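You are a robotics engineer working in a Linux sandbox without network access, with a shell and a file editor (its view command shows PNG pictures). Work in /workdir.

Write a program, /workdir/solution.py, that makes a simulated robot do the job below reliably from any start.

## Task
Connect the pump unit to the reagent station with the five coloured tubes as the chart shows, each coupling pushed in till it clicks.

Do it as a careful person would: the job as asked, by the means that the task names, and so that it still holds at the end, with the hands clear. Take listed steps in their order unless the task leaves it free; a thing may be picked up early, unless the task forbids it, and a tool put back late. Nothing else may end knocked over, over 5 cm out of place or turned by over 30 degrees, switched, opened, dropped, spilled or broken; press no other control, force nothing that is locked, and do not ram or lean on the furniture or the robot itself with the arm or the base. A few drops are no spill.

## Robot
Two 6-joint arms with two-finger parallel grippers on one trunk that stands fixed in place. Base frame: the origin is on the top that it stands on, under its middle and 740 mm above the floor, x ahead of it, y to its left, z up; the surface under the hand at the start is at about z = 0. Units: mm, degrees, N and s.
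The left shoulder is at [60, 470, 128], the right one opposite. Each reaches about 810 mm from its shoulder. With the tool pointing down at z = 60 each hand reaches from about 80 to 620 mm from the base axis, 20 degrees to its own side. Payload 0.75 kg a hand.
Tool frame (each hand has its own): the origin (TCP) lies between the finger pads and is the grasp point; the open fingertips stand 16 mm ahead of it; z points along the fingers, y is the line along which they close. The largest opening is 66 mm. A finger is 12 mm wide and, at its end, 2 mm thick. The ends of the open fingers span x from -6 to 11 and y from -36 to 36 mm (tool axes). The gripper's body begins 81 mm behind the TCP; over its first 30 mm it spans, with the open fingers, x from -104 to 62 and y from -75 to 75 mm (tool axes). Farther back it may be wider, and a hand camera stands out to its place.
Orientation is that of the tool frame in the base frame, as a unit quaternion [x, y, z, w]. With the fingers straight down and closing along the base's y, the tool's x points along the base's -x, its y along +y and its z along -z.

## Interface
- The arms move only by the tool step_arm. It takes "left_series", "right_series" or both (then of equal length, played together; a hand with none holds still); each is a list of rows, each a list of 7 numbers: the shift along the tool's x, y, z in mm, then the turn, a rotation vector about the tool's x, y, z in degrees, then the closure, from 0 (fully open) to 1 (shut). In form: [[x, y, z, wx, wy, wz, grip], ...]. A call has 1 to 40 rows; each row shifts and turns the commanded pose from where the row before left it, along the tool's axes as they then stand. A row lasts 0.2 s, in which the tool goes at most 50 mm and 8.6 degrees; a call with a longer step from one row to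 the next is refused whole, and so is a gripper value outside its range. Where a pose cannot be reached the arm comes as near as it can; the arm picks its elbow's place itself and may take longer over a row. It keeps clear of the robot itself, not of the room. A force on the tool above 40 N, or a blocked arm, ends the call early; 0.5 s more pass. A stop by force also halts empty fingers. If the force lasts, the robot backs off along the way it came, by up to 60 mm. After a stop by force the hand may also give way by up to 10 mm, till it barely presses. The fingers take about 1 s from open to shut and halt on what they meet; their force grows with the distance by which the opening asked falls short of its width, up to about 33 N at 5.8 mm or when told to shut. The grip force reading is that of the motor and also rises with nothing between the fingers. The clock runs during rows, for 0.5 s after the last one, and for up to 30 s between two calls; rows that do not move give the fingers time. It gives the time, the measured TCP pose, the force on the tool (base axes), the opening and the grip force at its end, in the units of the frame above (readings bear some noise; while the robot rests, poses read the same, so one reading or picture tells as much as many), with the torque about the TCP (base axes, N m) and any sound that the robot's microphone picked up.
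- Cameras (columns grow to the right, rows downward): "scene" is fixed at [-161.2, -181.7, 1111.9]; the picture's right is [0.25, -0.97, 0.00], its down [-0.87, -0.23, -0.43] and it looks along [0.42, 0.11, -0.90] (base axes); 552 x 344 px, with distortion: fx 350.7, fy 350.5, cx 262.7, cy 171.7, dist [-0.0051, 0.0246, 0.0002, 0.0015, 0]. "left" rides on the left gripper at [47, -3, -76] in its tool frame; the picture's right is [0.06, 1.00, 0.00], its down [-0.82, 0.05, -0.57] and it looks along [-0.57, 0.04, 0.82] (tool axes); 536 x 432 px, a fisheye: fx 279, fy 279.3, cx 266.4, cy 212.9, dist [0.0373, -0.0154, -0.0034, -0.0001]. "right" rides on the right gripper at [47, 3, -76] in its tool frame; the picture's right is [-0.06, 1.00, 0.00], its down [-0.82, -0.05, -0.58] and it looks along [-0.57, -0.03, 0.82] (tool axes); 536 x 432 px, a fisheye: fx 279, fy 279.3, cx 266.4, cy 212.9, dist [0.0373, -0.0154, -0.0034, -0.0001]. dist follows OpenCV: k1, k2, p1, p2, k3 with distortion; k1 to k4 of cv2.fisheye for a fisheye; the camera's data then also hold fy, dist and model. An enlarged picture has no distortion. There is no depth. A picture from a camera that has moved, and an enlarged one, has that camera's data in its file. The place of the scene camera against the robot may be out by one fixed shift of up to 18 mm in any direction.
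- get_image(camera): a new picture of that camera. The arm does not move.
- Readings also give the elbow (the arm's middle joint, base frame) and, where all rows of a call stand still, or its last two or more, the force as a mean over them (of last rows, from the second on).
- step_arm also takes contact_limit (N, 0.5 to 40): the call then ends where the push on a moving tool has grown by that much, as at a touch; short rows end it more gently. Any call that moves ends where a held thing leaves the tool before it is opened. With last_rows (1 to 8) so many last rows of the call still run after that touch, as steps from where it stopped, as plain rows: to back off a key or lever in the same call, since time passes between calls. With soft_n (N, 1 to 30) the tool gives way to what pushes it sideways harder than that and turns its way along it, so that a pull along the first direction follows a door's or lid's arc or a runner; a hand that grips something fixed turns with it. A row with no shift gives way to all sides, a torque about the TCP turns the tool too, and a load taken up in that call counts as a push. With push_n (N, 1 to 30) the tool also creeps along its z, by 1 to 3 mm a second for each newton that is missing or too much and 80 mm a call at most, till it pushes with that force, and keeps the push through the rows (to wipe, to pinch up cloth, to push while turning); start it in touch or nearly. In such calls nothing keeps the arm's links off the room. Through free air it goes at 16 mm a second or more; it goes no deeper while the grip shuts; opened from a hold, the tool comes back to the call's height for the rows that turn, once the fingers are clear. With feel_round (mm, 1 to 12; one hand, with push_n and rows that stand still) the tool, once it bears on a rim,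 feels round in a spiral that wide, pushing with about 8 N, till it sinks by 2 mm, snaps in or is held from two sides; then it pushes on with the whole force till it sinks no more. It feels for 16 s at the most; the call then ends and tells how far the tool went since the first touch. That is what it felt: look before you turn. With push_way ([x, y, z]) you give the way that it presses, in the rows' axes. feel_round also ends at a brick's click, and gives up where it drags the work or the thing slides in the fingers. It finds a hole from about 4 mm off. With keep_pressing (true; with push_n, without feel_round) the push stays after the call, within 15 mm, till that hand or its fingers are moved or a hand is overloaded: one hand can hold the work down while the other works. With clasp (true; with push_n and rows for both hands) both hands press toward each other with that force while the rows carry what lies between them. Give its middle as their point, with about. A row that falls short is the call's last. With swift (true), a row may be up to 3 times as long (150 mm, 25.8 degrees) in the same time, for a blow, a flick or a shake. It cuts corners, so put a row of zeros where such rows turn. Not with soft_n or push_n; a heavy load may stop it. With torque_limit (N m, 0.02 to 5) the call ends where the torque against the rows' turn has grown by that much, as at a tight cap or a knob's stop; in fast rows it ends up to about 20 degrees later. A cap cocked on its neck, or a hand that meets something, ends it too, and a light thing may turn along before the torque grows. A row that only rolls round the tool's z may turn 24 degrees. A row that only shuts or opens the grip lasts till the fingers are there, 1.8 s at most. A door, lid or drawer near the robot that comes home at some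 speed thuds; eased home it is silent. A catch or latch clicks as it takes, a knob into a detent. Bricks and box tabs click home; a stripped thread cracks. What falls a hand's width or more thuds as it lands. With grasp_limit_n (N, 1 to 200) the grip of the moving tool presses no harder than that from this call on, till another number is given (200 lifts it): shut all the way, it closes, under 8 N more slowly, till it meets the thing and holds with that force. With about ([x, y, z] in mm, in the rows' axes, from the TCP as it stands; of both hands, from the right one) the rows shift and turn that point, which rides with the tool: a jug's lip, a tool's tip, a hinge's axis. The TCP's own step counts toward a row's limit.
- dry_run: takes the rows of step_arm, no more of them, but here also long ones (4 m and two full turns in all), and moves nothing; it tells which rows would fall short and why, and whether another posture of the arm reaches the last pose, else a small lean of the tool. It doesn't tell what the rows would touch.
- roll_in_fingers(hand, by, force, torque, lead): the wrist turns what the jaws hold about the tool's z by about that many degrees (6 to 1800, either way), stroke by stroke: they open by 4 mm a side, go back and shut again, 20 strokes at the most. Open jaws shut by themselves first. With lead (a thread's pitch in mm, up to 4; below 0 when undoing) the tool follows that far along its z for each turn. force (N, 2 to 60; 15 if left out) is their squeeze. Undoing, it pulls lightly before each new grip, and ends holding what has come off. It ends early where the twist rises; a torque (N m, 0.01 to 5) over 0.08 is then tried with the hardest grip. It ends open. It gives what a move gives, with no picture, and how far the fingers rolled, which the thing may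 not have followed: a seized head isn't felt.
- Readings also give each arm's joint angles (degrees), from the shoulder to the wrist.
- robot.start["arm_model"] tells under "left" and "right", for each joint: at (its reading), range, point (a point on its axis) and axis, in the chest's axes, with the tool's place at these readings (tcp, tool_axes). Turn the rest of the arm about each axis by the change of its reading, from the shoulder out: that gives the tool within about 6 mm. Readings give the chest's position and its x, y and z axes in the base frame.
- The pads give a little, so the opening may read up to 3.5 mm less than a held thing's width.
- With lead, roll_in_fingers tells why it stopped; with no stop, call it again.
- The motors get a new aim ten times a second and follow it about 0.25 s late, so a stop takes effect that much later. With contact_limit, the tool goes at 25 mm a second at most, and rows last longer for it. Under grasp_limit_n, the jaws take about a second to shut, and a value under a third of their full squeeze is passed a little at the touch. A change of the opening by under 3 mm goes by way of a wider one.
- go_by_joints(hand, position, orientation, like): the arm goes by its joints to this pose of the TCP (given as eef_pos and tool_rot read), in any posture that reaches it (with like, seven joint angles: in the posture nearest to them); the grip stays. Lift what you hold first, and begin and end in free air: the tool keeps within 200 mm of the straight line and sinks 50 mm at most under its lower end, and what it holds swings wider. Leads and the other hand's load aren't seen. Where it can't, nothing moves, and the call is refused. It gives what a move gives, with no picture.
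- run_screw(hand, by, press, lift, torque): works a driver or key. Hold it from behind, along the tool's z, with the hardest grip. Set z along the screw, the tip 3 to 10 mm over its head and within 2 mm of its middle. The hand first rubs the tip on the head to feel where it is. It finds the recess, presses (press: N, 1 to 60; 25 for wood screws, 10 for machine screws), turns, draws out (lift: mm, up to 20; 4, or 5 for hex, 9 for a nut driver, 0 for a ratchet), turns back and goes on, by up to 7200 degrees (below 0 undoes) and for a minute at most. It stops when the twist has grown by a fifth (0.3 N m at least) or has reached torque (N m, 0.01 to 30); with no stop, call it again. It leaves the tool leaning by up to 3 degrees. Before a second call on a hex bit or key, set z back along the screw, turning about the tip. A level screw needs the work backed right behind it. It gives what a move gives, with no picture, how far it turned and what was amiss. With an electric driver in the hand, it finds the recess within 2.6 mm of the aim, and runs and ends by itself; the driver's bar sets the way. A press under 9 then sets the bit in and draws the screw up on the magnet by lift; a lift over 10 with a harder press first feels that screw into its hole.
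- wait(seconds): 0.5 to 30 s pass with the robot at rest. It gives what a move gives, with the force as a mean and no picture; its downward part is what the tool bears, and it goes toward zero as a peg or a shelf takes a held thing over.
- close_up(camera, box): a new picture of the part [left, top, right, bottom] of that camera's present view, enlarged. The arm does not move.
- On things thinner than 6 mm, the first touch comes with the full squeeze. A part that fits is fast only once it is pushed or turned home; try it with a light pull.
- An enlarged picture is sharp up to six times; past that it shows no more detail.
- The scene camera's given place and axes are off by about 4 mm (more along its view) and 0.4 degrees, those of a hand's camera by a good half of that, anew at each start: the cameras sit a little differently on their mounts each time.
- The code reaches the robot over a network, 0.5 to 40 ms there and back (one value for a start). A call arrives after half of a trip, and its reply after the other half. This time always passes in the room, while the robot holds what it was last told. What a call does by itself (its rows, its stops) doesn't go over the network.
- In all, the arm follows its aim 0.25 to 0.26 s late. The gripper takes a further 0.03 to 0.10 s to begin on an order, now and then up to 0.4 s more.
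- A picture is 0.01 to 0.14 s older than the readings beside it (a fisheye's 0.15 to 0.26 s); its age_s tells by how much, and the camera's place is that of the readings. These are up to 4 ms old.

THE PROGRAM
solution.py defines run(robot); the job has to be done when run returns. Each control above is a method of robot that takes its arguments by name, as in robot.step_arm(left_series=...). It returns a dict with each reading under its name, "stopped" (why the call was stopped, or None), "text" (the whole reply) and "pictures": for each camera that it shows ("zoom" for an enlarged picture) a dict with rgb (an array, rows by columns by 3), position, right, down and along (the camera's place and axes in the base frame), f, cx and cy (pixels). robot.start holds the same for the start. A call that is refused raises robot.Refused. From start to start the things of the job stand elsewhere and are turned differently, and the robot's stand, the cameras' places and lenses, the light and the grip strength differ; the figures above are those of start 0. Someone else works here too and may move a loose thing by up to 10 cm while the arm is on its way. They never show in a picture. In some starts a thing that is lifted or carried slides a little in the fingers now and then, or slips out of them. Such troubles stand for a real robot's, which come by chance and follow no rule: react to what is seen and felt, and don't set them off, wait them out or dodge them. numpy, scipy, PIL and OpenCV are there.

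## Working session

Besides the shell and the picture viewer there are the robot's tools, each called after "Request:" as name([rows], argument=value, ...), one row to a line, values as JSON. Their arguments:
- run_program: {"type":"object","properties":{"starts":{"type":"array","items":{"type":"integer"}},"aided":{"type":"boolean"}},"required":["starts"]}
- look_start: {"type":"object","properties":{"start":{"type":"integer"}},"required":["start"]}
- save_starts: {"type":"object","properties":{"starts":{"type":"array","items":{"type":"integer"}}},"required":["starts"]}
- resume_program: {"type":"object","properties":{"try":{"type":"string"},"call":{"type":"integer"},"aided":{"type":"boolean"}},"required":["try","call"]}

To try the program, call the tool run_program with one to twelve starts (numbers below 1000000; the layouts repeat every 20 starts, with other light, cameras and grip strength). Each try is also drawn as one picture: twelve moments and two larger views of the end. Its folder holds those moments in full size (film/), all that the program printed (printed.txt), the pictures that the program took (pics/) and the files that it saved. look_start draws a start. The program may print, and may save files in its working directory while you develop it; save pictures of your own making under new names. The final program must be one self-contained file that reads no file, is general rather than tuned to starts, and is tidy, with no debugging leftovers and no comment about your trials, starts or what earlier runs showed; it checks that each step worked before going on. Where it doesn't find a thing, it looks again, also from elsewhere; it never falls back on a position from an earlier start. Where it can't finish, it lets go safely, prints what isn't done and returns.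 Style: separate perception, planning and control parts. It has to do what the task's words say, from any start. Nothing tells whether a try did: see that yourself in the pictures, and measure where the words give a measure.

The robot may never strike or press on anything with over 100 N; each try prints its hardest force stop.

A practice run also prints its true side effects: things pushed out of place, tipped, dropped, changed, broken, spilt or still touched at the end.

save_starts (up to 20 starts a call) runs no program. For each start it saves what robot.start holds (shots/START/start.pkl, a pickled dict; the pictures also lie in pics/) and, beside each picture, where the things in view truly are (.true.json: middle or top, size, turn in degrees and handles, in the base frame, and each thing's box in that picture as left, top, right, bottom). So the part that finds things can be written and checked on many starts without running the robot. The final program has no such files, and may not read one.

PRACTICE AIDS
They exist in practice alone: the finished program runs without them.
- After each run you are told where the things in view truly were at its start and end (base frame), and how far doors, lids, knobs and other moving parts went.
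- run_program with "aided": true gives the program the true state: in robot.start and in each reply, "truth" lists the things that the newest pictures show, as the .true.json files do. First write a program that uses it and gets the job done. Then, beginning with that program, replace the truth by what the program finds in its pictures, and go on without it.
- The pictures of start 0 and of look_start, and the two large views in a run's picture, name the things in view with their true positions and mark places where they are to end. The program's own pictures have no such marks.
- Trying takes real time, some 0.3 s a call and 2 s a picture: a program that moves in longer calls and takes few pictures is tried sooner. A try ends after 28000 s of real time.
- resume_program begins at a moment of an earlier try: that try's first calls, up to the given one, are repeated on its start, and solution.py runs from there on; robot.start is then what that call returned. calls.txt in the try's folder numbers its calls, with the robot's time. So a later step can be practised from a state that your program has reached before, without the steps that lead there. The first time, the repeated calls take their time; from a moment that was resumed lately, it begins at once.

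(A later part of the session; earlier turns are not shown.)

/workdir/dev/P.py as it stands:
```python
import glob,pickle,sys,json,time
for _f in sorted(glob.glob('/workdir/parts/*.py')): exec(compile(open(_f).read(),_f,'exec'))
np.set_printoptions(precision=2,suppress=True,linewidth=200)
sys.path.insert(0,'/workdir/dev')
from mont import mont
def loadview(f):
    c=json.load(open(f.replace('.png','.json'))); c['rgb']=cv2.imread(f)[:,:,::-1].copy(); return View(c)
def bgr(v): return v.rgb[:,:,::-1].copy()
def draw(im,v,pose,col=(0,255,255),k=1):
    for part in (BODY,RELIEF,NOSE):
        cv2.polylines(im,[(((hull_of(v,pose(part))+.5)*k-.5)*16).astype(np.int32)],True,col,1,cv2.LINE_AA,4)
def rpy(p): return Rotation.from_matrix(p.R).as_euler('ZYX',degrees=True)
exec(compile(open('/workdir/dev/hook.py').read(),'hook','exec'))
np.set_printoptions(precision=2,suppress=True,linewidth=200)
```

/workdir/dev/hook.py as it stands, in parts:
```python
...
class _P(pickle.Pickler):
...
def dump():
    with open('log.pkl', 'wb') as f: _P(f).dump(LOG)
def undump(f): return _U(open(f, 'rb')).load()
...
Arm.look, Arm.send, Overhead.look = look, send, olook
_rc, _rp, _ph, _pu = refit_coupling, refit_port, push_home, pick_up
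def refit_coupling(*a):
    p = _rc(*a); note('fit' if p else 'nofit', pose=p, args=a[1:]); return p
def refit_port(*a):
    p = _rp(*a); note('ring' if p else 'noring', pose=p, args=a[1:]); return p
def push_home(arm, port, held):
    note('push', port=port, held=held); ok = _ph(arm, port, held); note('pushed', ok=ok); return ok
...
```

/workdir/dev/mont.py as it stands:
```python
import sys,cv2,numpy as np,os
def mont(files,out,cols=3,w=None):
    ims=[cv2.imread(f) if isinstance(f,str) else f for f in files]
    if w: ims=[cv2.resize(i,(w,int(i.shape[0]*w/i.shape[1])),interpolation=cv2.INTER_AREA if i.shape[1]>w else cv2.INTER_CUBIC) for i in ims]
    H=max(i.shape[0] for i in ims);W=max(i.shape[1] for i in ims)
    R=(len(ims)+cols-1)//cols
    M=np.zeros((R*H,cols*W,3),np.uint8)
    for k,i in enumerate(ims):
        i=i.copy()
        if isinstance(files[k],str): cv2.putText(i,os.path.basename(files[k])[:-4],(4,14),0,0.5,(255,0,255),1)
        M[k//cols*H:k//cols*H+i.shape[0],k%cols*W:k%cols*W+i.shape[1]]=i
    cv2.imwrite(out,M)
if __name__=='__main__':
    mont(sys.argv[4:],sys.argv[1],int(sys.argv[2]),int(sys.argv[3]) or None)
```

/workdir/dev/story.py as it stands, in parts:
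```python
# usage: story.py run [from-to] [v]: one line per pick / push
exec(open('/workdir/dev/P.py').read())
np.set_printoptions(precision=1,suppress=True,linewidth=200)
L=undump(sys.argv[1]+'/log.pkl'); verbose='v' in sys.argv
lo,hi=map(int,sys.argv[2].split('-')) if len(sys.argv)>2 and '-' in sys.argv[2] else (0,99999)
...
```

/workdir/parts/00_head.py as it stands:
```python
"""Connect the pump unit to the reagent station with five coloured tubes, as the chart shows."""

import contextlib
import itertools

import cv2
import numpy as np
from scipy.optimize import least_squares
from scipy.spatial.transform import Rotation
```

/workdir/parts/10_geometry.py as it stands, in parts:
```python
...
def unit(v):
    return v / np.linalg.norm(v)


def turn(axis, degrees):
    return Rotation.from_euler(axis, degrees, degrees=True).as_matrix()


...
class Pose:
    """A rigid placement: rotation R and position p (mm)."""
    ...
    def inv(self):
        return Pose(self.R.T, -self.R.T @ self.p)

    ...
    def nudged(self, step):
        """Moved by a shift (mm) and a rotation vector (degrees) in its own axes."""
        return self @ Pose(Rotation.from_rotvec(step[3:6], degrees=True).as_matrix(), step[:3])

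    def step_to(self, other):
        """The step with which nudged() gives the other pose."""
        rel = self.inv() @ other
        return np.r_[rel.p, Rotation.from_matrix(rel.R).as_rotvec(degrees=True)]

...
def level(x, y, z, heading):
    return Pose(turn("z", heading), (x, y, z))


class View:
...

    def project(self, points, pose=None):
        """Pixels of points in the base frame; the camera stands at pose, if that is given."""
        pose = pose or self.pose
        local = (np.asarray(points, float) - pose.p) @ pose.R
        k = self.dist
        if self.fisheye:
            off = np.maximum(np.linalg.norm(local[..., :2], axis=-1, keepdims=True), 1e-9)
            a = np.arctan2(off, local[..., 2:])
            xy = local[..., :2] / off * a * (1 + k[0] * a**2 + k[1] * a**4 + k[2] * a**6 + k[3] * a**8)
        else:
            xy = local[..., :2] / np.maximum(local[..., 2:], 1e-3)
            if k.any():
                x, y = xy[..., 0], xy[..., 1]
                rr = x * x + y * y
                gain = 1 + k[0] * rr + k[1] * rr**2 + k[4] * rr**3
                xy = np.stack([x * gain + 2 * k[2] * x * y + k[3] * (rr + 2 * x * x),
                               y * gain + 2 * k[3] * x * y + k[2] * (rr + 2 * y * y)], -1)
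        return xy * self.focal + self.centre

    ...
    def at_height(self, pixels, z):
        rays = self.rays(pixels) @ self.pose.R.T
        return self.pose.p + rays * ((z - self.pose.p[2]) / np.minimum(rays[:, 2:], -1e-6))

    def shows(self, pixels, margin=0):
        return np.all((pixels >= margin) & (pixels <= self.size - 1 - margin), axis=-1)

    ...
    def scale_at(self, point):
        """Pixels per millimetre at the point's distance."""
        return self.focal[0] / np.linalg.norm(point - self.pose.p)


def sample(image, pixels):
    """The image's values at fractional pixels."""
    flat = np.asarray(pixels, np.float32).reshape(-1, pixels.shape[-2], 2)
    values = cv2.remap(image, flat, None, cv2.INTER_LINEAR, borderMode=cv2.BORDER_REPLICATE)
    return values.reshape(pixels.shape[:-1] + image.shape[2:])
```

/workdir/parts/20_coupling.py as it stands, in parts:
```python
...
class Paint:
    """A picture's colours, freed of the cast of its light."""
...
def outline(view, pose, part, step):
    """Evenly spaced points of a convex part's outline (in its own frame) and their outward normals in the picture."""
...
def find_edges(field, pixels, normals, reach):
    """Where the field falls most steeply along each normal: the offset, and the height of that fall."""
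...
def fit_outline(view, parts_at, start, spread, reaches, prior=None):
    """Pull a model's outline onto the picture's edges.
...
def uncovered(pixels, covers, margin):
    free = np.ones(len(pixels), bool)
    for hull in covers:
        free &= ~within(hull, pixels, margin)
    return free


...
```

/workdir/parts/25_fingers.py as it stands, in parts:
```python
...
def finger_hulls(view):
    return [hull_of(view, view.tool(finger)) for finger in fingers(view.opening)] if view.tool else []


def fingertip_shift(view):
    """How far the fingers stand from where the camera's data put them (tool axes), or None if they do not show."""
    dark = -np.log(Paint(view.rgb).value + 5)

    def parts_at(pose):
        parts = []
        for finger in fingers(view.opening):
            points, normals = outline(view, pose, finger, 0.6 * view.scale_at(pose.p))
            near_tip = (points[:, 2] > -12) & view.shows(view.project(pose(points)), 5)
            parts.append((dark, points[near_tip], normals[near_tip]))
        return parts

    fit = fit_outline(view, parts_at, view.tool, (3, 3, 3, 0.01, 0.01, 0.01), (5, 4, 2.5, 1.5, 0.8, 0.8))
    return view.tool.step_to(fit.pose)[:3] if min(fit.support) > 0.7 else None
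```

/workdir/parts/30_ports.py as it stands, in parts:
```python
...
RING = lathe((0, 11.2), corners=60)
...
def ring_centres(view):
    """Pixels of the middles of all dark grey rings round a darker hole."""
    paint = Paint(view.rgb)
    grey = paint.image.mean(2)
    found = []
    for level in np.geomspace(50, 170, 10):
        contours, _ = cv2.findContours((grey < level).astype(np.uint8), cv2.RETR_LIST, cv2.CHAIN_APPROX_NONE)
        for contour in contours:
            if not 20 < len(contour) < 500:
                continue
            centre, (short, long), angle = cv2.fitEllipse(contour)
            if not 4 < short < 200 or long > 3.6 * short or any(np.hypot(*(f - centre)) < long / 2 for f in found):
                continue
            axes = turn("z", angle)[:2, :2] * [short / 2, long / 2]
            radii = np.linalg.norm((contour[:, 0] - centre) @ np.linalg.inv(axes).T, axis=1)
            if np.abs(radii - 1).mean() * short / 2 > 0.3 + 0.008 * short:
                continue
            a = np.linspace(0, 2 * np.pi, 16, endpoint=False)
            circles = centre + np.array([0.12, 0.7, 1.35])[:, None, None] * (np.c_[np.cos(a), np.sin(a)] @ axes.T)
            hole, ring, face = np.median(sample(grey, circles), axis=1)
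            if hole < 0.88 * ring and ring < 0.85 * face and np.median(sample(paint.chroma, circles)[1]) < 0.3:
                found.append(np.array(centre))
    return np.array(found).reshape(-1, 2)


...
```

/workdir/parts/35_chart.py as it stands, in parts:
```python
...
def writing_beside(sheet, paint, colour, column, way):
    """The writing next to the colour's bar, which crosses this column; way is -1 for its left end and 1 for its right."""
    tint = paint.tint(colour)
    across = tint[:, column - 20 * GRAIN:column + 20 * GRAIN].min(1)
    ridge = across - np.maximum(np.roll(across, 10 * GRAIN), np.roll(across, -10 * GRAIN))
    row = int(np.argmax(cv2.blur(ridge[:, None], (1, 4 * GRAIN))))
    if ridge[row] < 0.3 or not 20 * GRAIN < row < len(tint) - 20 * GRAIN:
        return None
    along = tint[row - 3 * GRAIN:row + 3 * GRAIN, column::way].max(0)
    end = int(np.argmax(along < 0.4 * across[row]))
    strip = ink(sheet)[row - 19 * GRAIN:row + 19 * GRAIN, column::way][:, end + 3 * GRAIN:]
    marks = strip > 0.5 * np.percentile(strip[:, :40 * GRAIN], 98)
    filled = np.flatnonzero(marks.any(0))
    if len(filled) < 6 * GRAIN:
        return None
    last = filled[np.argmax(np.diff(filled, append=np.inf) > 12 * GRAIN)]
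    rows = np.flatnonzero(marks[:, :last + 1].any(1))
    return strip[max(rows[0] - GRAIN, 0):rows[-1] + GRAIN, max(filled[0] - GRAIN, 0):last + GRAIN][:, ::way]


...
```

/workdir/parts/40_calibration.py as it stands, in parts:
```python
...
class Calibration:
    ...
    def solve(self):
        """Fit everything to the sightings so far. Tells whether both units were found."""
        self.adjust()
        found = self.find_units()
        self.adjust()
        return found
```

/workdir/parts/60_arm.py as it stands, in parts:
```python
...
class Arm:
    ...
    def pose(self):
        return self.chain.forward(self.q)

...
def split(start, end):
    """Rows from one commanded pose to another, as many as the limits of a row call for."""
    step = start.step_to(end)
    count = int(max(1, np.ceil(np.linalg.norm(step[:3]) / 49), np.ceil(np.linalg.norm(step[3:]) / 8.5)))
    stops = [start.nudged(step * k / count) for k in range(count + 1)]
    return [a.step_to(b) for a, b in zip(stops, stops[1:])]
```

View /workdir/v/a.png

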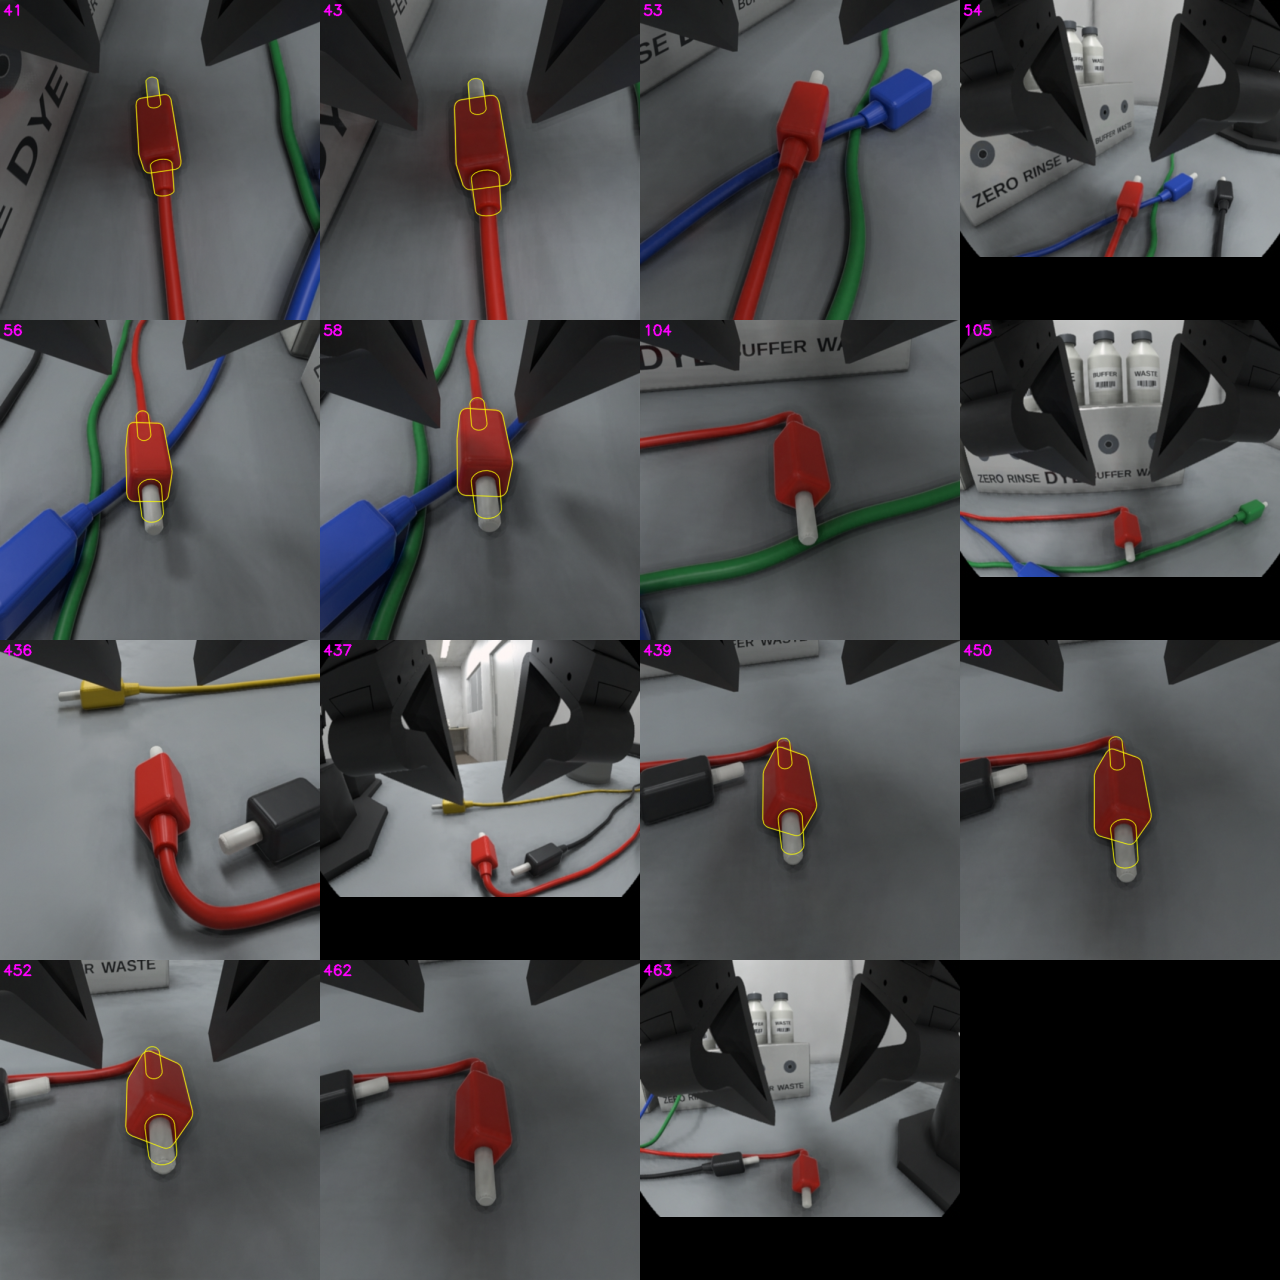

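```bash
cd /workdir; for s in 7 12; do echo == $s; python3 dev/story.py runs/016_start$s | cut -c1-200 | grep -v 'D w1[45].. | \*1[0-9].. ok$'; done; for s in 3 13 14 15 16; do echo == $s; python3 dev/story.py runs/016_start$s | cut -c1-200 | grep -E 'miss|no|!' ; done
```

```text
== 7

#39 r red [346 -270 -79] -> [345 -269 8 / -80 -0 -1] (15, 20, 0, 15) shift w7.0
#81 l black [349 224 89] nofit@83
#95 r black [316 -348 -84] -> [316 -348 6 / -84 -2 3] (0, 10, 0, 34) shift w15.2
#109 r black [266 -347 -84] -> [264 -348 6 / -87 -1 0] (38, 0, 0, 34) D w14.9 nofit@122
#127 r black [261 -321 -21] -> [265 -329 6 / -35 -1 0] (38, 0, 0, 34) D w15.2 nofit@142
#157 l red [319 233 87] nofit@159 -> [312 233 6 / 87 -1 -3] (30, -30, 1, 24) shift w14.7
#171 l red [283 235 67] -> [288 237 10 / 64 -1 -0] (38, 0, 0, 34) D w14.9
#221 l black [334 153 66] nofit@223 -> [329 155 5 / 69 -3 -1] (38, -30, 1, 24) shift w14.8
#237 l black [264 164 69] nofit@239
#250 r blue [271 -247 -84] -> [271 -247 8 / -84 -0 -0] (38, 0, 0, 34) D w14.6 noring@263
#268 r blue [266 -108 -1] nofit@270
#281 l blue [216 330 98] -> [216 330 9 / 98 -0 -0] (38, 0, 0, 34) D w15.1 |  miss0.8 | *13.9 ok
#319 r blue [242 -219 -18] -> [241 -219 9 / -17 4 1] (38, 0, 0, 34) D w15.0 noring@329
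#334 r blue [265 -106 -1] nofit@338
#349 r blue [286 -149 8] -> [285 -151 8 / 9 -0 -0] (38, 0, 0, 34) D w14.9 noring@362
#367 r blue [264 -106 -1] -> [265 -111 10 / 21 2 0] (38, 0, 0, 34) D w15.3 noring@379
#384 r blue [265 -106 -1] -> [265 -109 9 / 19 2 0] (38, 0, 0, 34) D w14.9 noring@396
#411 l black [254 162 52] nofit@413
#424 r black [212 -408 -78] -> [212 -408 6 / -78 -1 0] (38, 0, 0, 34) D w14.9 nofit@437
#442 r black [260 -301 -1] nofit@444 -> [256 -322 7 / -18 5 0] (38, 0, 0, 34) D w15.1 nofit@457
#495 r blue [300 -195 -1] nofit@497
#508 r green [158 -265 -60] -> [159 -266 7 / -60 -0 0] (38, 0, 0, 34) D w14.9 |  miss1.7 noring@528
#591 r blue [302 -197 -0] -> [301 -198 8 / 1 -0 0] (38, 0, 0, 34) D w15.1 noring@605
#610 r blue [264 -107 -1] -> [260 -105 13 / 25 15 -1] (38, 0, 0, 34) D w15.1 noring@624
#629 r blue [264 -104 -1] -> [259 -102 13 / 24 15 -1] (38, 0, 0, 34) D w14.6 noring@643
#687 r blue [261 -101 29] -> [259 -103 13 / 25 14 -0] (38, 0, 0, 34) D w14.9 noring@697
#702 r blue [264 -105 -1] -> [260 -103 14 / 24 16 -2] (38, 0, 0, 34) D w14.7 noring@716
#721 r blue [264 -104 -1] -> [262 -104 13 / 23 15 0] (38, 0, 0, 34) D w14.8 noring@736
#751 r yellow [47 -268 -102] -> [50 -265 9 / -101 1 1] (38, -20, 0, 24) D w14.8 noring@761
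#766 r yellow [262 -269 -1] nofit@768 -> [258 -267 12 / -36 8 0] (38, 0, 0, 34) D w14.9 noring@781
#786 r yellow [262 -269 -1] nofit@788 -> [259 -269 12 / -38 8 0] (38, 0, 0, 34) D w15.2 noring@800
#815 r yellow [260 -270 -36] -> [257 -267 12 / -36 8 0] (38, 0, 0, 34) D w15.1 noring@825
#830 r yellow [262 -270 -1] nofit@832 -> [259 -270 12 / -37 8 0] (38, 0, 0, 34) D w14.9 |  miss2.4 noring@852
#857 r yellow [260 -268 -2] -> [259 -266 12 / -33 8 0] (38, 0, 0, 34) D w14.9 noring@871
#886 r yellow [263 -271 -35] -> [259 -268 12 / -35 9 0] (38, 0, 0, 34) D w14.7 |  miss-0.2 noring@905
#910 r yellow [260 -267 -1] -> [259 -267 13 / -33 9 0] (38, 0, 0, 34) D w14.7 noring@924
#966 l black [262 72 46] -> [266 71 10 / 43 8 0] (38, 0, 0, 34) D w14.7 noring@981
#986 l black [266 54 -1] nofit@988 -> [263 70 9 / 24 7 -1] (38, 0, 0, 34) D w15.0 |  miss3.8
#1021 l black [265 59 2] nofit@1023
#1034 l black [265 74 26] nofit@1036
== 12

#39 l black [333 146 76] -> [331 145 12 / 74 0 12] (15, -38, 1, 24) shift w15.4
#87 l red [309 219 82] -> [309 217 10 / 82 -1 -2] (38, -30, 1, 24) shift w14.6
#131 r red [332 -418 -80] -> [328 -415 7 / -80 -1 1] (0, 0, 0, 34) shift w14.7
#174 r black [221 -383 -61] -> [223 -384 7 / -61 -2 0] (38, 0, 0, 34) D w14.9 noring@187
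#192 r black [254 -301 -1] -> [253 -305 7 / -19 4 -0] (38, 0, 0, 34) D w15.1 noring@207
#212 r black [254 -300 -1] -> [252 -305 8 / -19 5 -0] (38, 0, 0, 34) D w14.8 noring@227
#271 r black [229 -330 -49] -> [231 -331 7 / -49 2 0] (38, 0, 0, 34) D w14.8 |  miss0.6 noring@294
#299 r black [255 -300 -3] -> [255 -305 8 / -22 5 -0] (38, 0, 0, 34) D w14.9 nofit@313
#318 r black [255 -300 -0] nofit@320 -> [255 -305 7 / -24 4 -0] (38, 0, 0, 34) D w14.9 |  miss-0.4 noring@341
#356 r black [253 -307 -22] -> [255 -306 8 / -22 5 -0] (38, 0, 0, 34) D w15.0 |  miss-0.9 |  miss-0.3 noring@388
#393 r black [256 -300 -2] -> [254 -308 8 / -21 5 -0] (38, 0, 0, 34) D w14.9 |  miss-0.7 |  miss-3.6 noring@423
#428 r black [259 -301 -3] -> [259 -306 7 / -22 4 -0] (38, 0, 0, 34) D w15.1 nofit@443
#576 r yellow [34 -262 -106] -> [35 -259 9 / -106 1 1] (30, -30, 0, 24) D w15.0 |  miss-2.9 |  miss-1.6 |  miss-2.3 | *11.0 ok
#633 r black [342 -329 100]
#643 r black [343 -330 80] nofit@647
#665 r black [341 -332 -90] -> [340 -327 13 / -83 21 8] (15, 38, 1, 15) shift w7.2
#679 r black [246 -303 -63] nofit@681 -> [204 -328 10 / -107 17 -4] (38, 0, 0, 34) D w15.0 |  miss-0.1 noring@703
== 3
#75 r blue [366 -45 1] nofit@77 -> [374 -140 8 / -62 -1 0] (38, 0, 0, 34) D w14.7 | *11.5 ok
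#232 r black [324 -336 -82] -> [321 -339 8 / -81 -2 0] (38, 0, 0, 34) D w14.8 noring@243
#248 r black [368 -261 1] nofit@250 -> [374 -298 7 / -51 -2 -0] (38, 0, 0, 34) D w15.0 noring@262
#267 r black [372 -260 1] nofit@269 -> [381 -266 7 / -23 -1 -0] (38, 0, 0, 34) D w14.8 noring@281
#416 r yellow [225 -232 -89] -> [223 -229 8 / -89 1 0] (38, 0, 0, 34) D w14.9 |  miss2.4 |  miss2.4 |  miss0.0 | *11.5 ok
== 13
#50 l blue [356 146 71] nofit@52 -> [355 151 13 / 85 -0 -0] (38, 0, 0, 34) D w16.0 | *13.8 ok
#134 l red [458 354 74] nofit@136 -> [448 344 10 / 73 -1 -1] (-15, 0, 0, 34) shift w15.1
#147 l red [367 344 73] nofit@149 -> [369 352 11 / 85 -1 -1] (38, 0, 0, 34) D w14.8 | *14.6 ok
#331 l yellow [217 393 89] -> [213 388 10 / 87 1 0] (38, 0, 0, 34) D w15.0 |  miss-1.0 | *13.0 ok
#367 r yellow [192 -215 -86] -> [193 -214 9 / -85 1 -0] (38, 0, 0, 34) D w14.8 |  miss2.2 | *12.0 ok
== 14
#141 l blue [253 353 92] -> [250 353 9 / 92 -0 -2] (38, 10, 0, 24) D w14.9 |  miss1.4 |  miss1.6 | *12.2 ok
#219 r yellow [179 -435 -76] -> [179 -430 9 / -75 1 1] (30, -30, 0, 24) D w14.5 |  miss-1.3
#247 r yellow [259 -265 -1] nofit@249 -> [269 -323 11 / -16 6 0] (38, 0, 0, 34) D w14.7 | *11.2 ok
#312 l yellow [125 96 103] -> [126 95 10 / 102 3 -0] (30, 20, 0, 24) D w14.9 |  miss0.5 | *12.8 ok
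#349 r green [89 -219 -91] nofit@351 -> [67 -218 8 / -96 0 1] (38, -20, 0, 24) D w14.6 | *12.2 ok
== 15
#55 l black [350 200 85] nofit@57 -> [338 205 9 / 90 10 -0] (38, 0, 0, 34) D w14.9 |  miss0.4 | *14.0 ok
#236 r blue [300 -252 -84] nofit@238 nofit@241
#289 r blue [296 -253 -87] -> [294 -252 8 / -87 -0 -0] (38, 0, 0, 34) D w14.9 noring@302
#307 r blue [360 -102 -0] nofit@309 -> [365 -110 10 / -16 5 0] (38, 0, 0, 34) D w14.5 | *12.3 ok
== 16
#163 l blue [283 340 91] -> [281 337 9 / 91 -1 -0] (30, 0, 0, 34) D w15.0 |  miss-0.4 | *13.6 ok
#238 l black [194 181 96] nofit@240
#348 l yellow [153 228 77] -> [154 225 10 / 77 0 1] (38, 0, 0, 34) D w15.1 |  miss0.4 | *11.9 ok
```

```bash
cd /workdir; cat > dev/pick.py <<'E'
# usage: pick.py cols w run:call,call run:call ...  montage with fits (yellow/magenta) and failed guesses (cyan)
exec(open('/workdir/dev/P.py').read())
out=[]
for a in sys.argv[3:]:
    run,calls=a.split(':'); L=undump('runs/'+run+'/log.pkl'); calls=list(map(int,calls.split(',')))
    ims={}; im=None
    for e in L:
        if e['kind']=='view':
            v=e['view']; im=None
            if e['call'] in calls: im=bgr(v); ims[e['call']]=(im,e)
        if im is None: continue
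        if e['kind']=='fit': draw(im,v,e['pose'])
        if e['kind']=='nofit': draw(im,v,e['args'][1][0],(255,255,0))
        if e['kind'] in('ring','noring'):
            t=np.linspace(0,6.283,40); p=e['pose'] or e['args'][0]
            cv2.polylines(im,[(v.project(p(np.c_[0*t,11.2*np.cos(t),11.2*np.sin(t)]))*16).astype(np.int32)],True,(255,0,255) if e['pose'] else (255,255,0),1,cv2.LINE_AA,4)
    for c in calls:
        im,e=ims[c]
        if e['arm']: im=im[::-1,::-1].copy()
        cv2.putText(im,run.split('start')[1]+':'+str(c),(5,30),0,1.0,(255,0,255),2); out.append(im)
mont(out,'v/a.png',int(sys.argv[1]),int(sys.argv[2]))
E
python3 dev/pick.py 4 320 016_start7:263,329,761,981,122,83,239,338 016_start12:187,294,313 016_start3:243 016_start15:302,238 016_start5:98,83
```

```text
(no output)
```

View /workdir/v/a.png

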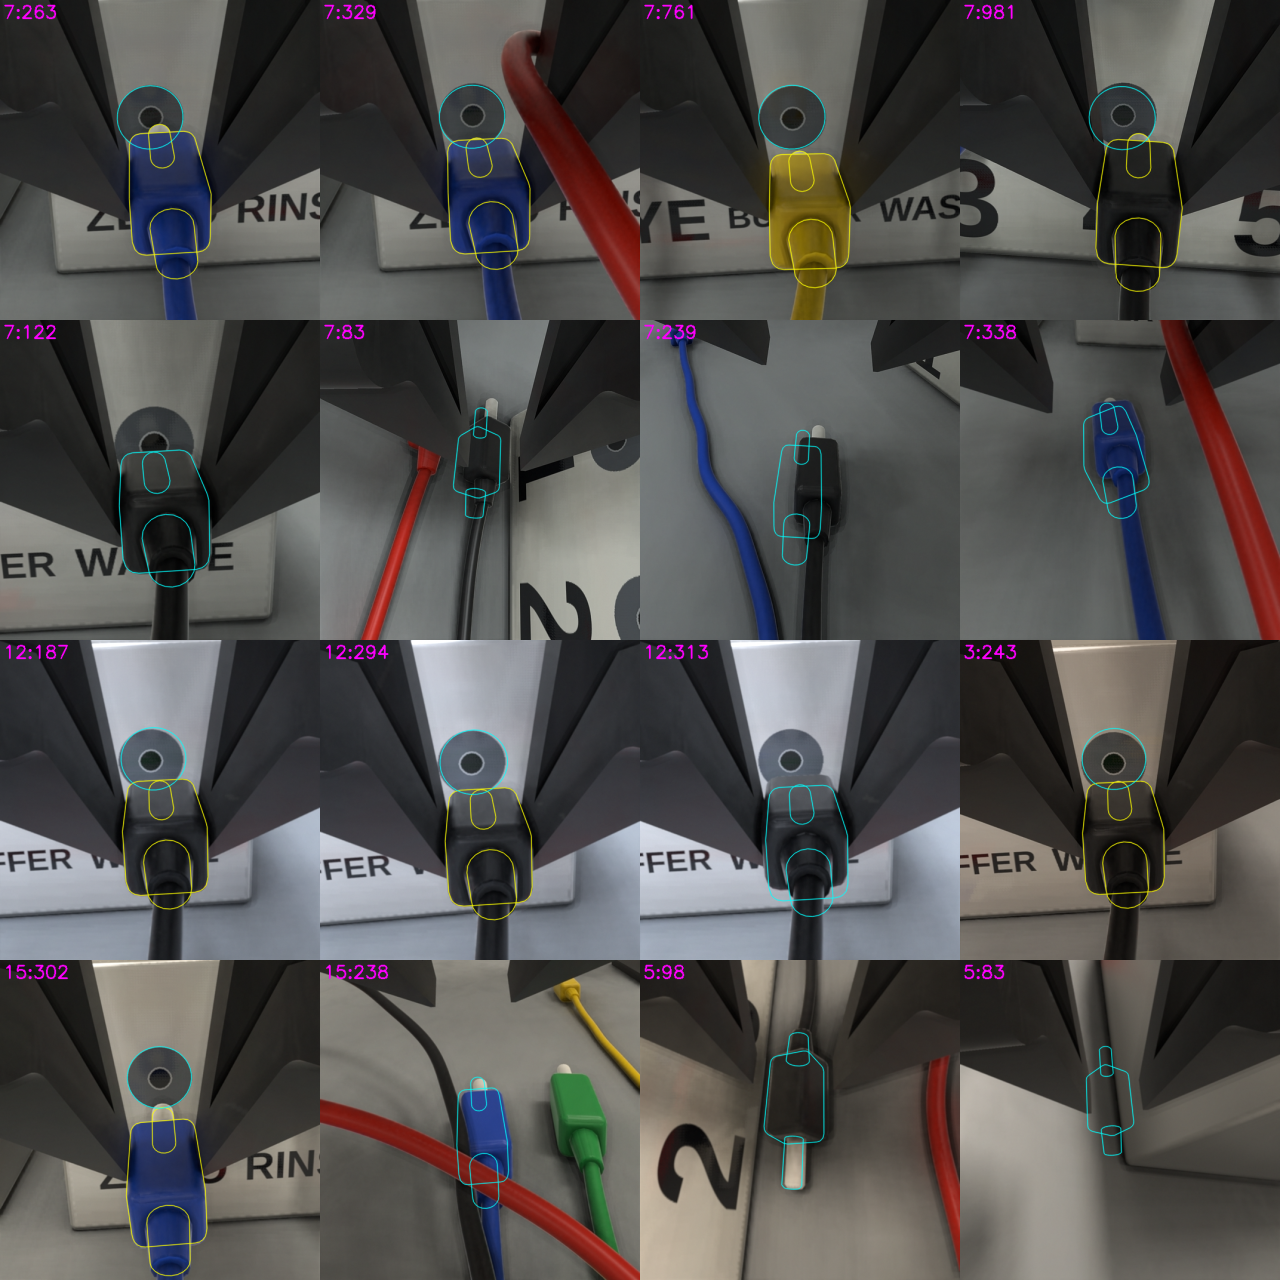

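```bash
cd /workdir; cat > dev/mkset.py <<'E'
# collects all hand views with the fit calls made on them
exec(open('/workdir/dev/P.py').read())
S=[]
for run in sorted(glob.glob('runs/'+sys.argv[1]+'_*')):
    L=undump(run+'/log.pkl')
    for e in L:
        if e['kind']=='view': v=e['view']; call=e['call']; arm=e['arm']
        if e['kind'] in('fit','nofit','ring','noring') and arm:
            S.append(dict(name=run.split('start')[1]+':%d'%call,view=v,kind=e['kind'],pose=e['pose'],args=e['args']))
with open(sys.argv[2],'wb') as f: _P(f).dump(S)
import collections; print(collections.Counter(s['kind'] for s in S))
E
python3 dev/mkset.py 016 dev/set16.pkl; cat > dev/t12.py <<'E'
exec(open('/workdir/dev/P.py').read())
S={(s['name'],s['kind']):s for s in undump('dev/set16.pkl')}
np.set_printoptions(precision=2,suppress=True,linewidth=220)
for n in ('7:761','12:187','3:243','15:302'):
    s=S[n,'noring']; v=s['view']; guess,hidden,spread,reaches=s['args']
    dark = -1.5 * np.log(Paint(v.rgb).value + 5)
    scale=v.scale_at(guess.p); points, normals = outline(v, guess, RING, 0.6 * scale); px=v.project(guess(points))
    free=uncovered(px,hidden,1.5*scale)
    o,h=find_edges(dark,px[free],normals[free],2*scale)
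    print(n,v.size,'scale %.1f'%scale,len(px),free.sum(),'height',np.percentile(h,[10,50,90]))
    k=np.argmax(px[:,1]); print(sample(Paint(v.rgb).value,(px[k]+np.arange(-12,13,1.0)[:,None]*normals[k])[None])[0].round())
    c=v.project(guess.p); print(sample(Paint(v.rgb).value,(c+np.arange(0,40,1.0)[:,None]*np.array([0,1]))[None])[0].round())
E
python3 dev/t12.py
```

```text
Counter({'fit': 735, 'ring': 286, 'nofit': 67, 'noring': 35})
7:761 [536 536] scale 5.0 115 87 height [0.65 0.71 0.83]
[ 57.  57.  57.  56.  56.  56.  57.  57.  57.  60.  74.  98. 115. 120. 120. 121. 120. 120. 119. 118. 118. 117. 117. 117. 117.]
[28. 28. 28. 27. 27. 27. 26. 25. 25. 25. 25. 25. 25. 26. 31. 50. 80. 99. 95. 77. 65. 63. 63. 64. 63. 64. 64. 63. 64. 64. 64. 62. 62. 62. 62. 61. 61. 61. 61. 60.]
12:187 [536 536] scale 4.8 115 70 height [0.62 0.67 0.72]
[ 94.  94.  94.  94.  94.  94.  95.  96. 107. 132. 162. 179. 183. 184. 185. 185. 185. 186. 186. 186. 185. 185. 184. 183. 182.]
[ 36.  35.  34.  35.  35.  35.  35.  36.  36.  37.  38.  41.  54.  85. 120. 140. 134. 115.  99.  95.  94.  94.  94.  94.  93.  92.  91.  92.  92.  93.  93.  93.  94.  94.  93.  93.  93.  94.  93.  93.]
3:243 [536 536] scale 4.8 115 83 height [0.71 0.77 0.87]
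[ 70.  70.  70.  70.  71.  82. 110. 133. 139. 138. 138. 137. 137. 137. 137. 137. 137. 137. 137. 136. 136. 136. 136. 137. 136.]
[ 21.  21.  22.  21.  19.  19.  21.  21.  24.  43.  80. 110. 108.  84.  68.  66.  67.  68.  69.  69.  67.  66.  66.  66.  65.  66.  68.  69.  68.  67.  67.  67.  67.  67.  67.  67.  68.  69.  69.  69.]
15:302 [536 536] scale 4.8 115 103 height [0.64 0.69 0.77]
[ 72.  73.  72.  72.  72.  73.  74.  74.  72.  71.  79. 101. 127. 139. 140. 140. 140. 140. 141. 141. 142. 142. 143. 142. 142.]
[ 39.  38.  36.  34.  35.  36.  35.  32.  32.  32.  31.  28.  25.  25.  30.  51.  84. 107. 106.  87.  73.  69.  69.  69.  70.  71.  72.  71.  72.  72.  72.  73.  73.  73.  73.  72.  73.  73.  74.  74.]
```

```bash
cd /workdir; cat > dev/t12.py <<'E'
exec(open('/workdir/dev/P.py').read())
S={(s['name'],s['kind']):s for s in undump('dev/set16.pkl')}
np.set_printoptions(precision=2,suppress=True,linewidth=220)
for n in ('7:761','12:187','3:243','15:302'):
    s=S[n,'noring']; v=s['view']; guess,hidden,spread,reaches=s['args']
    dark = -1.5 * np.log(Paint(v.rgb).value + 5)
    def parts_at(pose):
        scale = v.scale_at(pose.p)
        points, normals = outline(v, pose, RING, 0.6 * scale)
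        free = uncovered(v.project(pose(points)), hidden, 1.5 * scale)
        return [(dark, points[free], normals[free])]
    print(n,reaches)
    for k in range(1,len(reaches)+1):
        f=fit_outline(v,parts_at,guess,(*spread,.01,.01,.01),reaches[:k]); print('  ',guess.step_to(f.pose)[:3],np.round(f.support,2),f.count)
E
python3 dev/t12.py
```

```text
7:761 (9, 6, 3, 1.5, 0.8)
   [ 3.44  7.59 -4.77] [0.1] [9]
   [-0.85  6.79 -4.09] [0.22] [10]
   [-0.8   6.61 -4.25] [0.22] [10]
   [-0.76  6.37 -4.49] [0.2] [9]
   [-1.75  6.23 -4.45] [0.2] [9]
12:187 (9, 6, 3, 1.5, 0.8)
   [ 1.81  2.97 -9.75] [0.11] [8]
   [-1.05  1.88 -8.4 ] [0.21] [8]
   [-0.62  1.57 -8.53] [0.19] [8]
   [-0.21  1.69 -8.52] [0.24] [10]
   [-0.19  1.53 -8.52] [0.21] [9]
3:243 (9, 6, 3, 1.5, 0.8)
   [  0.94   3.49 -10.13] [0.1] [8]
   [-0.67  3.65 -8.73] [0.25] [10]
   [-0.47  4.17 -8.44] [0.24] [10]
   [-0.04  4.13 -8.49] [0.27] [11]
   [ 0.01  4.06 -8.51] [0.24] [10]
15:302 (9, 6, 3, 1.5, 0.8)
   [ 4.59  5.91 -5.98] [0.02] [2]
   [ 0.08  5.57 -5.73] [0.19] [12]
   [ 0.13  5.42 -6.  ] [0.21] [12]
   [-0.43  5.27 -5.88] [0.19] [11]
   [-0.7   5.31 -5.73] [0.19] [11]
```

```bash
cd /workdir; cp -r parts /workdir/dev/parts_016; cat > parts/18_outlines.py <<'E'
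# ---------------------------------------------------------------- perception: colours and outlines

COLOURS = ("green", "yellow", "blue", "black", "red")


class Paint:
    """A picture's colours, freed of the cast of its light.

    A field has two layers: one that tells a thing from its surroundings in light and shade alike, and one in
    proportion to the brightness, in which a blurred edge keeps its true place."""

    def __init__(self, rgb):
        image = cv2.GaussianBlur(rgb.astype(np.float32), (0, 0), 0.7)
        few = image[::4, ::4].reshape(-1, 3)
        top = few.max(1)
        grey = few[(top > 70) & (top < 250) & (top - few.min(1) < 0.3 * top)]
        cast = np.median(grey / grey.mean(1, keepdims=True), axis=0) if len(grey) > 50 else np.float32(1)
        self.image = image / cast
        self.value = self.image.max(2)
        self.chroma = (self.value - self.image.min(2)) / (self.value + 20)

    def darkness(self):
        return np.dstack([-1.5 * np.log(self.value + 5), -self.value])

    def whiteness(self):
        least = self.image.min(2)
        return np.dstack([3 * np.log(least + 20), least])

    def tint(self, colour):
        """The field that is about 1 where the picture has the colour, and 0 or less elsewhere."""
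        r, g, b = np.moveaxis(self.image, 2, 0)
        if colour == "black":
            ground = cv2.morphologyEx(cv2.blur(self.value, (9, 9)), cv2.MORPH_CLOSE, np.ones((151, 151), np.uint8))
            dark = np.log(0.9 * np.minimum(cv2.blur(ground, (61, 61)), 1.2 * np.percentile(self.value, 70)) / (self.value + 5))
            return np.dstack([dark / 0.7 - 3 * np.maximum(self.chroma - 0.2, 0), -self.value]).astype(np.float32)
        lead, full = {"red": (r - np.maximum(1.25 * g, b), 0.5), "green": (g - np.maximum(r, b), 0.3),
                      "blue": (b - np.maximum(r, g), 0.4), "yellow": (np.minimum(r, 2 * g - 0.8 * r) - b, 0.5)}[colour]
        return np.dstack([np.clip(lead / (self.value + 20) / full, 0, 1.2), np.maximum(lead, 0)])


def hull_of(view, points):
    return cv2.convexHull(view.project(points).astype(np.float32))


def uncovered(pixels, hulls, margin):
    """Which pixels lie outside all the convex outlines, even when these are widened by the margin."""
    free = np.ones(len(pixels), bool)
    for hull in hulls:
        corners = hull.reshape(-1, 2)
        edges = np.roll(corners, -1, 0) - corners
        normals = np.c_[edges[:, 1], -edges[:, 0]] / np.maximum(np.linalg.norm(edges, axis=1, keepdims=True), 1e-9)
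        free &= (pixels @ normals.T - (corners * normals).sum(1)).max(1) >= margin
    return free


def outline(view, pose, part, step):
    """Evenly spaced points of a convex part's outline (in its own frame) and their outward normals in the picture."""
    pixels = view.project(pose(part))
    ring = cv2.convexHull(pixels.astype(np.float32), returnPoints=False).ravel()
    ring = np.r_[ring, ring[0]]
    edges = np.diff(pixels[ring], axis=0)
    lengths = np.maximum(np.linalg.norm(edges, axis=1), 1e-9)
    run = np.r_[0, np.cumsum(lengths)]
    at = np.arange(step / 2, run[-1], step)
    k = np.minimum(np.searchsorted(run, at) - 1, len(edges) - 1)
    share = ((at - run[k]) / lengths[k])[:, None]
    points = part[ring[k]] * (1 - share) + part[ring[k + 1]] * share
    return points, np.c_[edges[k, 1], -edges[k, 0]] / lengths[k, None]


def find_edges(field, pixels, normals, reach):
    """Where the field falls most steeply along each normal: the offset, and the height of that fall."""
    step = max(0.5, reach / 30)
    s = np.arange(-reach - 6 * step, reach + 6.5 * step, step)
    profile = sample(field, pixels[:, None] + s[None, :, None] * normals[:, None])
    fall, sharp = np.moveaxis(profile[:, :-6] + profile[:, 1:-5] - profile[:, 5:-1] - profile[:, 6:], 2, 0)
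    s, rows = s[3:-3], np.arange(len(pixels))
    rough = np.argmax(fall * np.exp(-0.5 * (s / reach) ** 2), axis=1)
    k = np.argmax(np.where(np.abs(s - s[rough, None]) < 2.6, sharp, -np.inf)[:, 1:-1], axis=1) + 1
    before, peak, after = sharp[rows, k - 1], sharp[rows, k], sharp[rows, k + 1]
    fine = np.clip(0.5 * (before - after) / np.minimum(before - 2 * peak + after, -1e-6), -1, 1)
    return s[k] + fine * step, fall[rows, rough] / 2


def contrast(field, pixels, normals, gap):
    """How much the field falls, on the whole, from a gap inside an outline to a gap outside it."""
    inner, outer = (sample(field, pixels + side * gap * normals)[..., 0] for side in (-1, 1))
    return np.clip(inner - outer, -0.5, 0.8).mean(-1)


class Fit:
    """A fitted pose, and for each part how many points of its outline show and how many of these lie on an edge."""

    def __init__(self, pose, shown, found):
        self.pose, self.shown, self.found = pose, np.array(shown), np.array(found)
        self.support = self.found / np.maximum(self.shown, 1)
        self.score = 0.0


def fit_outline(view, parts_at, start, spread, reaches, prior=None):
    """Pull a model's outline onto the picture's edges, looking as far for them as each of the reaches (mm) in turn.

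    parts_at(pose) lists (field, points, normals) for each part; the field falls outward across its outline.
    spread tells how far the pose may lie from the prior (mm and degrees, in its own axes)."""
    pose, prior = start, prior or start
    stiff = 1 / np.asarray(spread, float) ** 2
    for reach in reaches:
        parts = parts_at(pose)
        shown = [len(points) for _, points, _ in parts]
        if sum(shown) < 12:
            return Fit(pose, shown, [0] * len(parts))
        scale = view.scale_at(pose.p)
        found = [find_edges(field, view.project(pose(points)), normals, max(reach * scale, 2.0))
                 for field, points, normals in parts if len(points)]
        offset, height = (np.concatenate(column) for column in zip(*found))
        points, normals = (np.vstack([part[k] for part in parts]) for k in (1, 2))
        target = view.project(pose(points)) + offset[:, None] * normals
        clear = height > 0.12
        noise = max(0.12 * reach * scale, 0.7)

        def misses(at):
            return ((view.project(at(points)) - target) * normals).sum(1)

        for _ in range(4):
            miss = misses(pose)
            slopes = np.column_stack([(misses(pose.nudged(d)) - miss) / 0.05 for d in 0.05 * np.eye(6)])
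            weight = clear / (noise**2 + miss**2)
            pose = pose.nudged(np.linalg.solve(slopes.T @ (slopes * weight[:, None]) + np.diag(stiff),
                                               stiff * pose.step_to(prior) - slopes.T @ (weight * miss)))
    good = clear & (np.abs(misses(pose)) < max(0.4 * scale, 1.2))
    return Fit(pose, shown, [part.sum() for part in np.split(good, np.cumsum(shown)[:-1])])
E
cat > parts/20_coupling.py <<'E'
# ---------------------------------------------------------------- perception: couplings
# A coupling's frame: origin in the middle of its square body, x toward its white nose, z up.

BODY_HALF = np.array([14.0, 8.0, 8.0])
NOSE_TIP = 28.0
RELIEF_END = -24.0
TUBE_RADIUS = 2.5


def rounded_box(half, radius):
    ways = np.array([unit(np.array(w, float)) for w in itertools.product(range(3), repeat=3) if any(w)])
    octant = half - radius + radius * ways
    return np.unique(np.vstack([octant * s for s in itertools.product((-1, 1), repeat=3)]).round(2), axis=0)


def lathe(*rings, corners=20):
    a = np.linspace(0, 2 * np.pi, corners, endpoint=False)
    return np.vstack([np.c_[np.full(len(a), x), r * np.cos(a), r * np.sin(a)] for x, r in rings])


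BODY = rounded_box(BODY_HALF, 2.75)
RELIEF = lathe((-BODY_HALF[0], 4.3), (RELIEF_END, 3.65))
NOSE = lathe((BODY_HALF[0], 3.0), (NOSE_TIP - 0.5, 3.0), (NOSE_TIP + 0.2, 2.3))
STUB = lathe((RELIEF_END, TUBE_RADIUS), (RELIEF_END - 12, TUBE_RADIUS))
CORES = [lathe((-10, 5), (-3, 5), (3, 5), (10, 5), corners=6), lathe(*((x, 1.5) for x in (-17, -20, -23)), corners=4),
         lathe(*((x, 1) for x in (18, 22, 26)), corners=4)]


class CouplingFinder:
    """Finds and fits couplings of one colour in one picture."""

    def __init__(self, view, colour):
        self.view, self.hidden = view, finger_hulls(view)
        self.tint, self.white = view.paint.tint(colour), view.paint.whiteness()

    def shown(self, pixels, margin):
        return uncovered(pixels, self.hidden, margin) & self.view.shows(pixels, 3)

    def parts_at(self, pose, whole=False):
        """Field, outline points and normals of body, strain relief and nose; unless whole, only what the picture shows."""
        view, scale = self.view, self.view.scale_at(pose.p)
        body, relief, nose, stub = (hull_of(view, pose(part)) for part in (BODY, RELIEF, NOSE, STUB))
        from_ahead = pose.inv()(view.pose.p)[0] > BODY_HALF[0]
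        parts = []
        for field, part, covers in ((self.tint, BODY, [relief, stub] + [nose] * int(from_ahead)),
                                    (self.tint, RELIEF, [body, stub]), (self.white, NOSE, [body])):
            points, normals = outline(view, pose, part, max(0.7 * scale, 1.0))
            pixels = view.project(pose(points))
            free = uncovered(pixels, covers, 0.5 * scale) & (whole | self.shown(pixels, scale))
            parts.append((field, points[free], normals[free]))
        return parts

    def colouring(self, pose):
        """From -1 to 1 for body, strain relief and nose: how well what shows of each has the colour that it should."""
        eye, agreements = pose.inv()(self.view.pose.p), []
        for core, sign in zip(CORES, (1, 1, -1)):
            pixels = self.view.project(pose(core))
            shown = self.shown(pixels, 0)
            if core is not CORES[0]:
                sight = core + np.linspace(0, 40, 20)[:, None, None] * unit(eye)
                shown &= ~(np.abs(sight) < BODY_HALF).all(-1).any(0)
            agreement = sign * np.clip((sample(self.tint, pixels)[:, 0] - 0.35) / 0.2, -1, 1)
            agreements.append(agreement[shown].sum() / max(shown.sum(), 4))
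        return np.array(agreements)

    def likeness(self, pose):
        """A quick measure of how much the picture looks like a coupling at about this pose."""
        scale, score = self.view.scale_at(pose.p), self.colouring(pose) @ (0.1, 0.15, 0.15)
        for (field, points, normals), gap, share in zip(self.parts_at(pose), (2.5, 1.8, 1.6), (1.0, 0.4, 0.5)):
            if len(points):
                score += share * contrast(field, self.view.project(pose(points)), normals, gap * scale)
        return score

    def fit(self, guess, spread, reaches=(5, 3, 2, 1.2, 0.8, 0.6), prior=None):
        """The fit from a guess. Its score is the share of the outline that was found, or 0 if the colours are wrong."""
        fit = fit_outline(self.view, self.parts_at, guess, spread, reaches, prior)
        body, relief, nose = self.colouring(fit.pose)
        if body > 0.1 and relief + nose > -0.1 and nose > -0.5 and fit.found[0] >= 20:
            whole = np.array([len(points) for _, points, _ in self.parts_at(fit.pose, True)])
            fit.score = fit.found @ (1, 1.5, 1.5) / ((0.5 * fit.shown + 0.5 * whole) @ (1, 1.5, 1.5))
        return fit

    def find(self, allowed, spread, heights=(BODY_HALF[2],)):
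        """All couplings that lie on the table at allowed places, as fits, the best first."""
        depth = cv2.distanceTransform((self.tint[..., 0] > 0.45).astype(np.uint8), cv2.DIST_L2, 5)
        peaks = np.argwhere((depth > 1.5) & (depth >= cv2.dilate(depth, np.ones((7, 7), np.uint8))))[:, ::-1]
        if not len(peaks):
            return []
        places = self.view.at_height(peaks, BODY_HALF[2])
        radii = depth[peaks[:, 1], peaks[:, 0]] * np.linalg.norm(places - self.view.pose.p, axis=1) / self.view.focal[0]
        keep = (radii > 4.5) & (radii < 16) & self.shown(peaks, 0) & allowed(places)
        tried, fits = [], []
        for place in places[keep][np.argsort(-radii[keep])]:
            if len(tried) < 25 and all(np.linalg.norm(place - other) > 7 for other in tried):
                tried.append(place)
                guesses = [level(*place, heading) for heading in range(0, 360, 20)]
                ranked = sorted(((self.likeness(guess), k) for k, guess in enumerate(guesses)), reverse=True)
                fits += [self.fit(guesses[k].nudged(np.array([0, 0, 0, roll, 0, 0])), spread)
                         for likeness, k in ranked[:3] if likeness > 0.4 for roll in (0, 40)]
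        return distinct(fit for fit in fits if fit.score > 0.5)


def distinct(fits):
    """The fits without repeats, the best first."""
    kept = []
    for fit in sorted(fits, key=lambda f: -f.score):
        if all(np.linalg.norm(fit.pose.p - other.pose.p) > 20 for other in kept):
            kept.append(fit)
    return kept
E
python3 - <<'E'
def sub(p,a,b,c=1):
    p='/workdir/parts/'+p; s=open(p).read(); assert a in s,(p,a); open(p,'w').write(s.replace(a,b))
sub('10_geometry.py','''    def project(self, points, pose=None):''','''    @functools.cached_property
    def paint(self):
        return Paint(self.rgb)

    def project(self, points, pose=None):''')
sub('00_head.py','import itertools','import functools\nimport itertools')
sub('25_fingers.py','dark = -np.log(Paint(view.rgb).value + 5)','dark = view.paint.darkness()')
s=open('/workdir/parts/30_ports.py').read()
s=s[:s.index('def refit_port')]+'''def refit_port(view, guess, hidden, reach, depth_spread):
    """A port's pose from the edge of its ring, which lies within reach of the guess; None if too little of that shows."""
    dark, scale = view.paint.darkness(), view.scale_at(guess.p)

    def parts_at(pose):
        points, normals = outline(view, pose, RING, 0.6 * scale)
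        free = uncovered(view.project(pose(points)), hidden, 1.0 * scale)
        return [(dark, points[free], normals[free])]

    _, points, normals = parts_at(guess)[0]
    if len(points) < 18:
        return None
    shifts = np.array([(0, *yz) for yz in itertools.product(np.arange(-reach, reach + 0.1, 0.75), repeat=2)])
    edge = contrast(dark, view.project(guess(points + shifts[:, None])), normals, 1.2 * scale)
    hole = contrast(dark, view.project(guess(points * 0.33 + shifts[:, None])), normals, 1.5 * scale)
    start = guess @ Pose(None, shifts[np.argmax(edge + 0.3 * hole)])
    fit = fit_outline(view, parts_at, start, (depth_spread, 3, 3, 0.01, 0.01, 0.01), (1.8, 1.2, 0.8))
    return fit.pose if fit.found[0] >= 18 and fit.support[0] > 0.5 else None
'''
s=s.replace("    paint = Paint(view.rgb)\n    grey = paint.image.mean(2)","    grey = view.paint.image.mean(2)").replace("sample(paint.chroma","sample(view.paint.chroma")
open('/workdir/parts/30_ports.py','w').write(s)
sub('35_chart.py','tint = paint.tint(colour)','tint = paint.tint(colour)[..., 0]')
s=open('/workdir/dev/hook.py').read()
a=s.index("_rc, _rp, _ph, _pu"); b=s.index("def push_home")
open('/workdir/dev/hook_old_tail.txt','w').write(s[a:b])
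s=s[:a]+"_ph, _pu = push_home, pick_up\n"+s[b:]
open('/workdir/dev/hook.py','w').write(s)
E
cat > dev/t13.py <<'E'
# ring fits on the data set
exec(open('/workdir/dev/P.py').read())
S=[s for s in undump('dev/set16.pkl') if 'ring' in s['kind']]
d=[];bad=[];t=time.time()
for s in S:
    g,hidden,spread,reaches=s['args']; first=reaches[0]==9
    p=refit_port(s['view'],g,hidden,9 if first else 3,2.5 if first else .5); s['view'].__dict__.pop('paint',0)
    if p is None: bad.append(s['name'])
    elif s['pose']:
        d.append(s['pose'].step_to(p)[:3])
        if np.abs(d[-1][1:]).max()>1: print(s['name'],first,d[-1],g.step_to(p)[:3])
print(len(S),bad,np.mean(d,0),np.std(d,0),(time.time()-t)/len(S))
E
python3 dev/t13.py
```

```text
321 [] [-0.38  0.    0.14] [0.32 0.02 0.08] 0.03972716717705177
```

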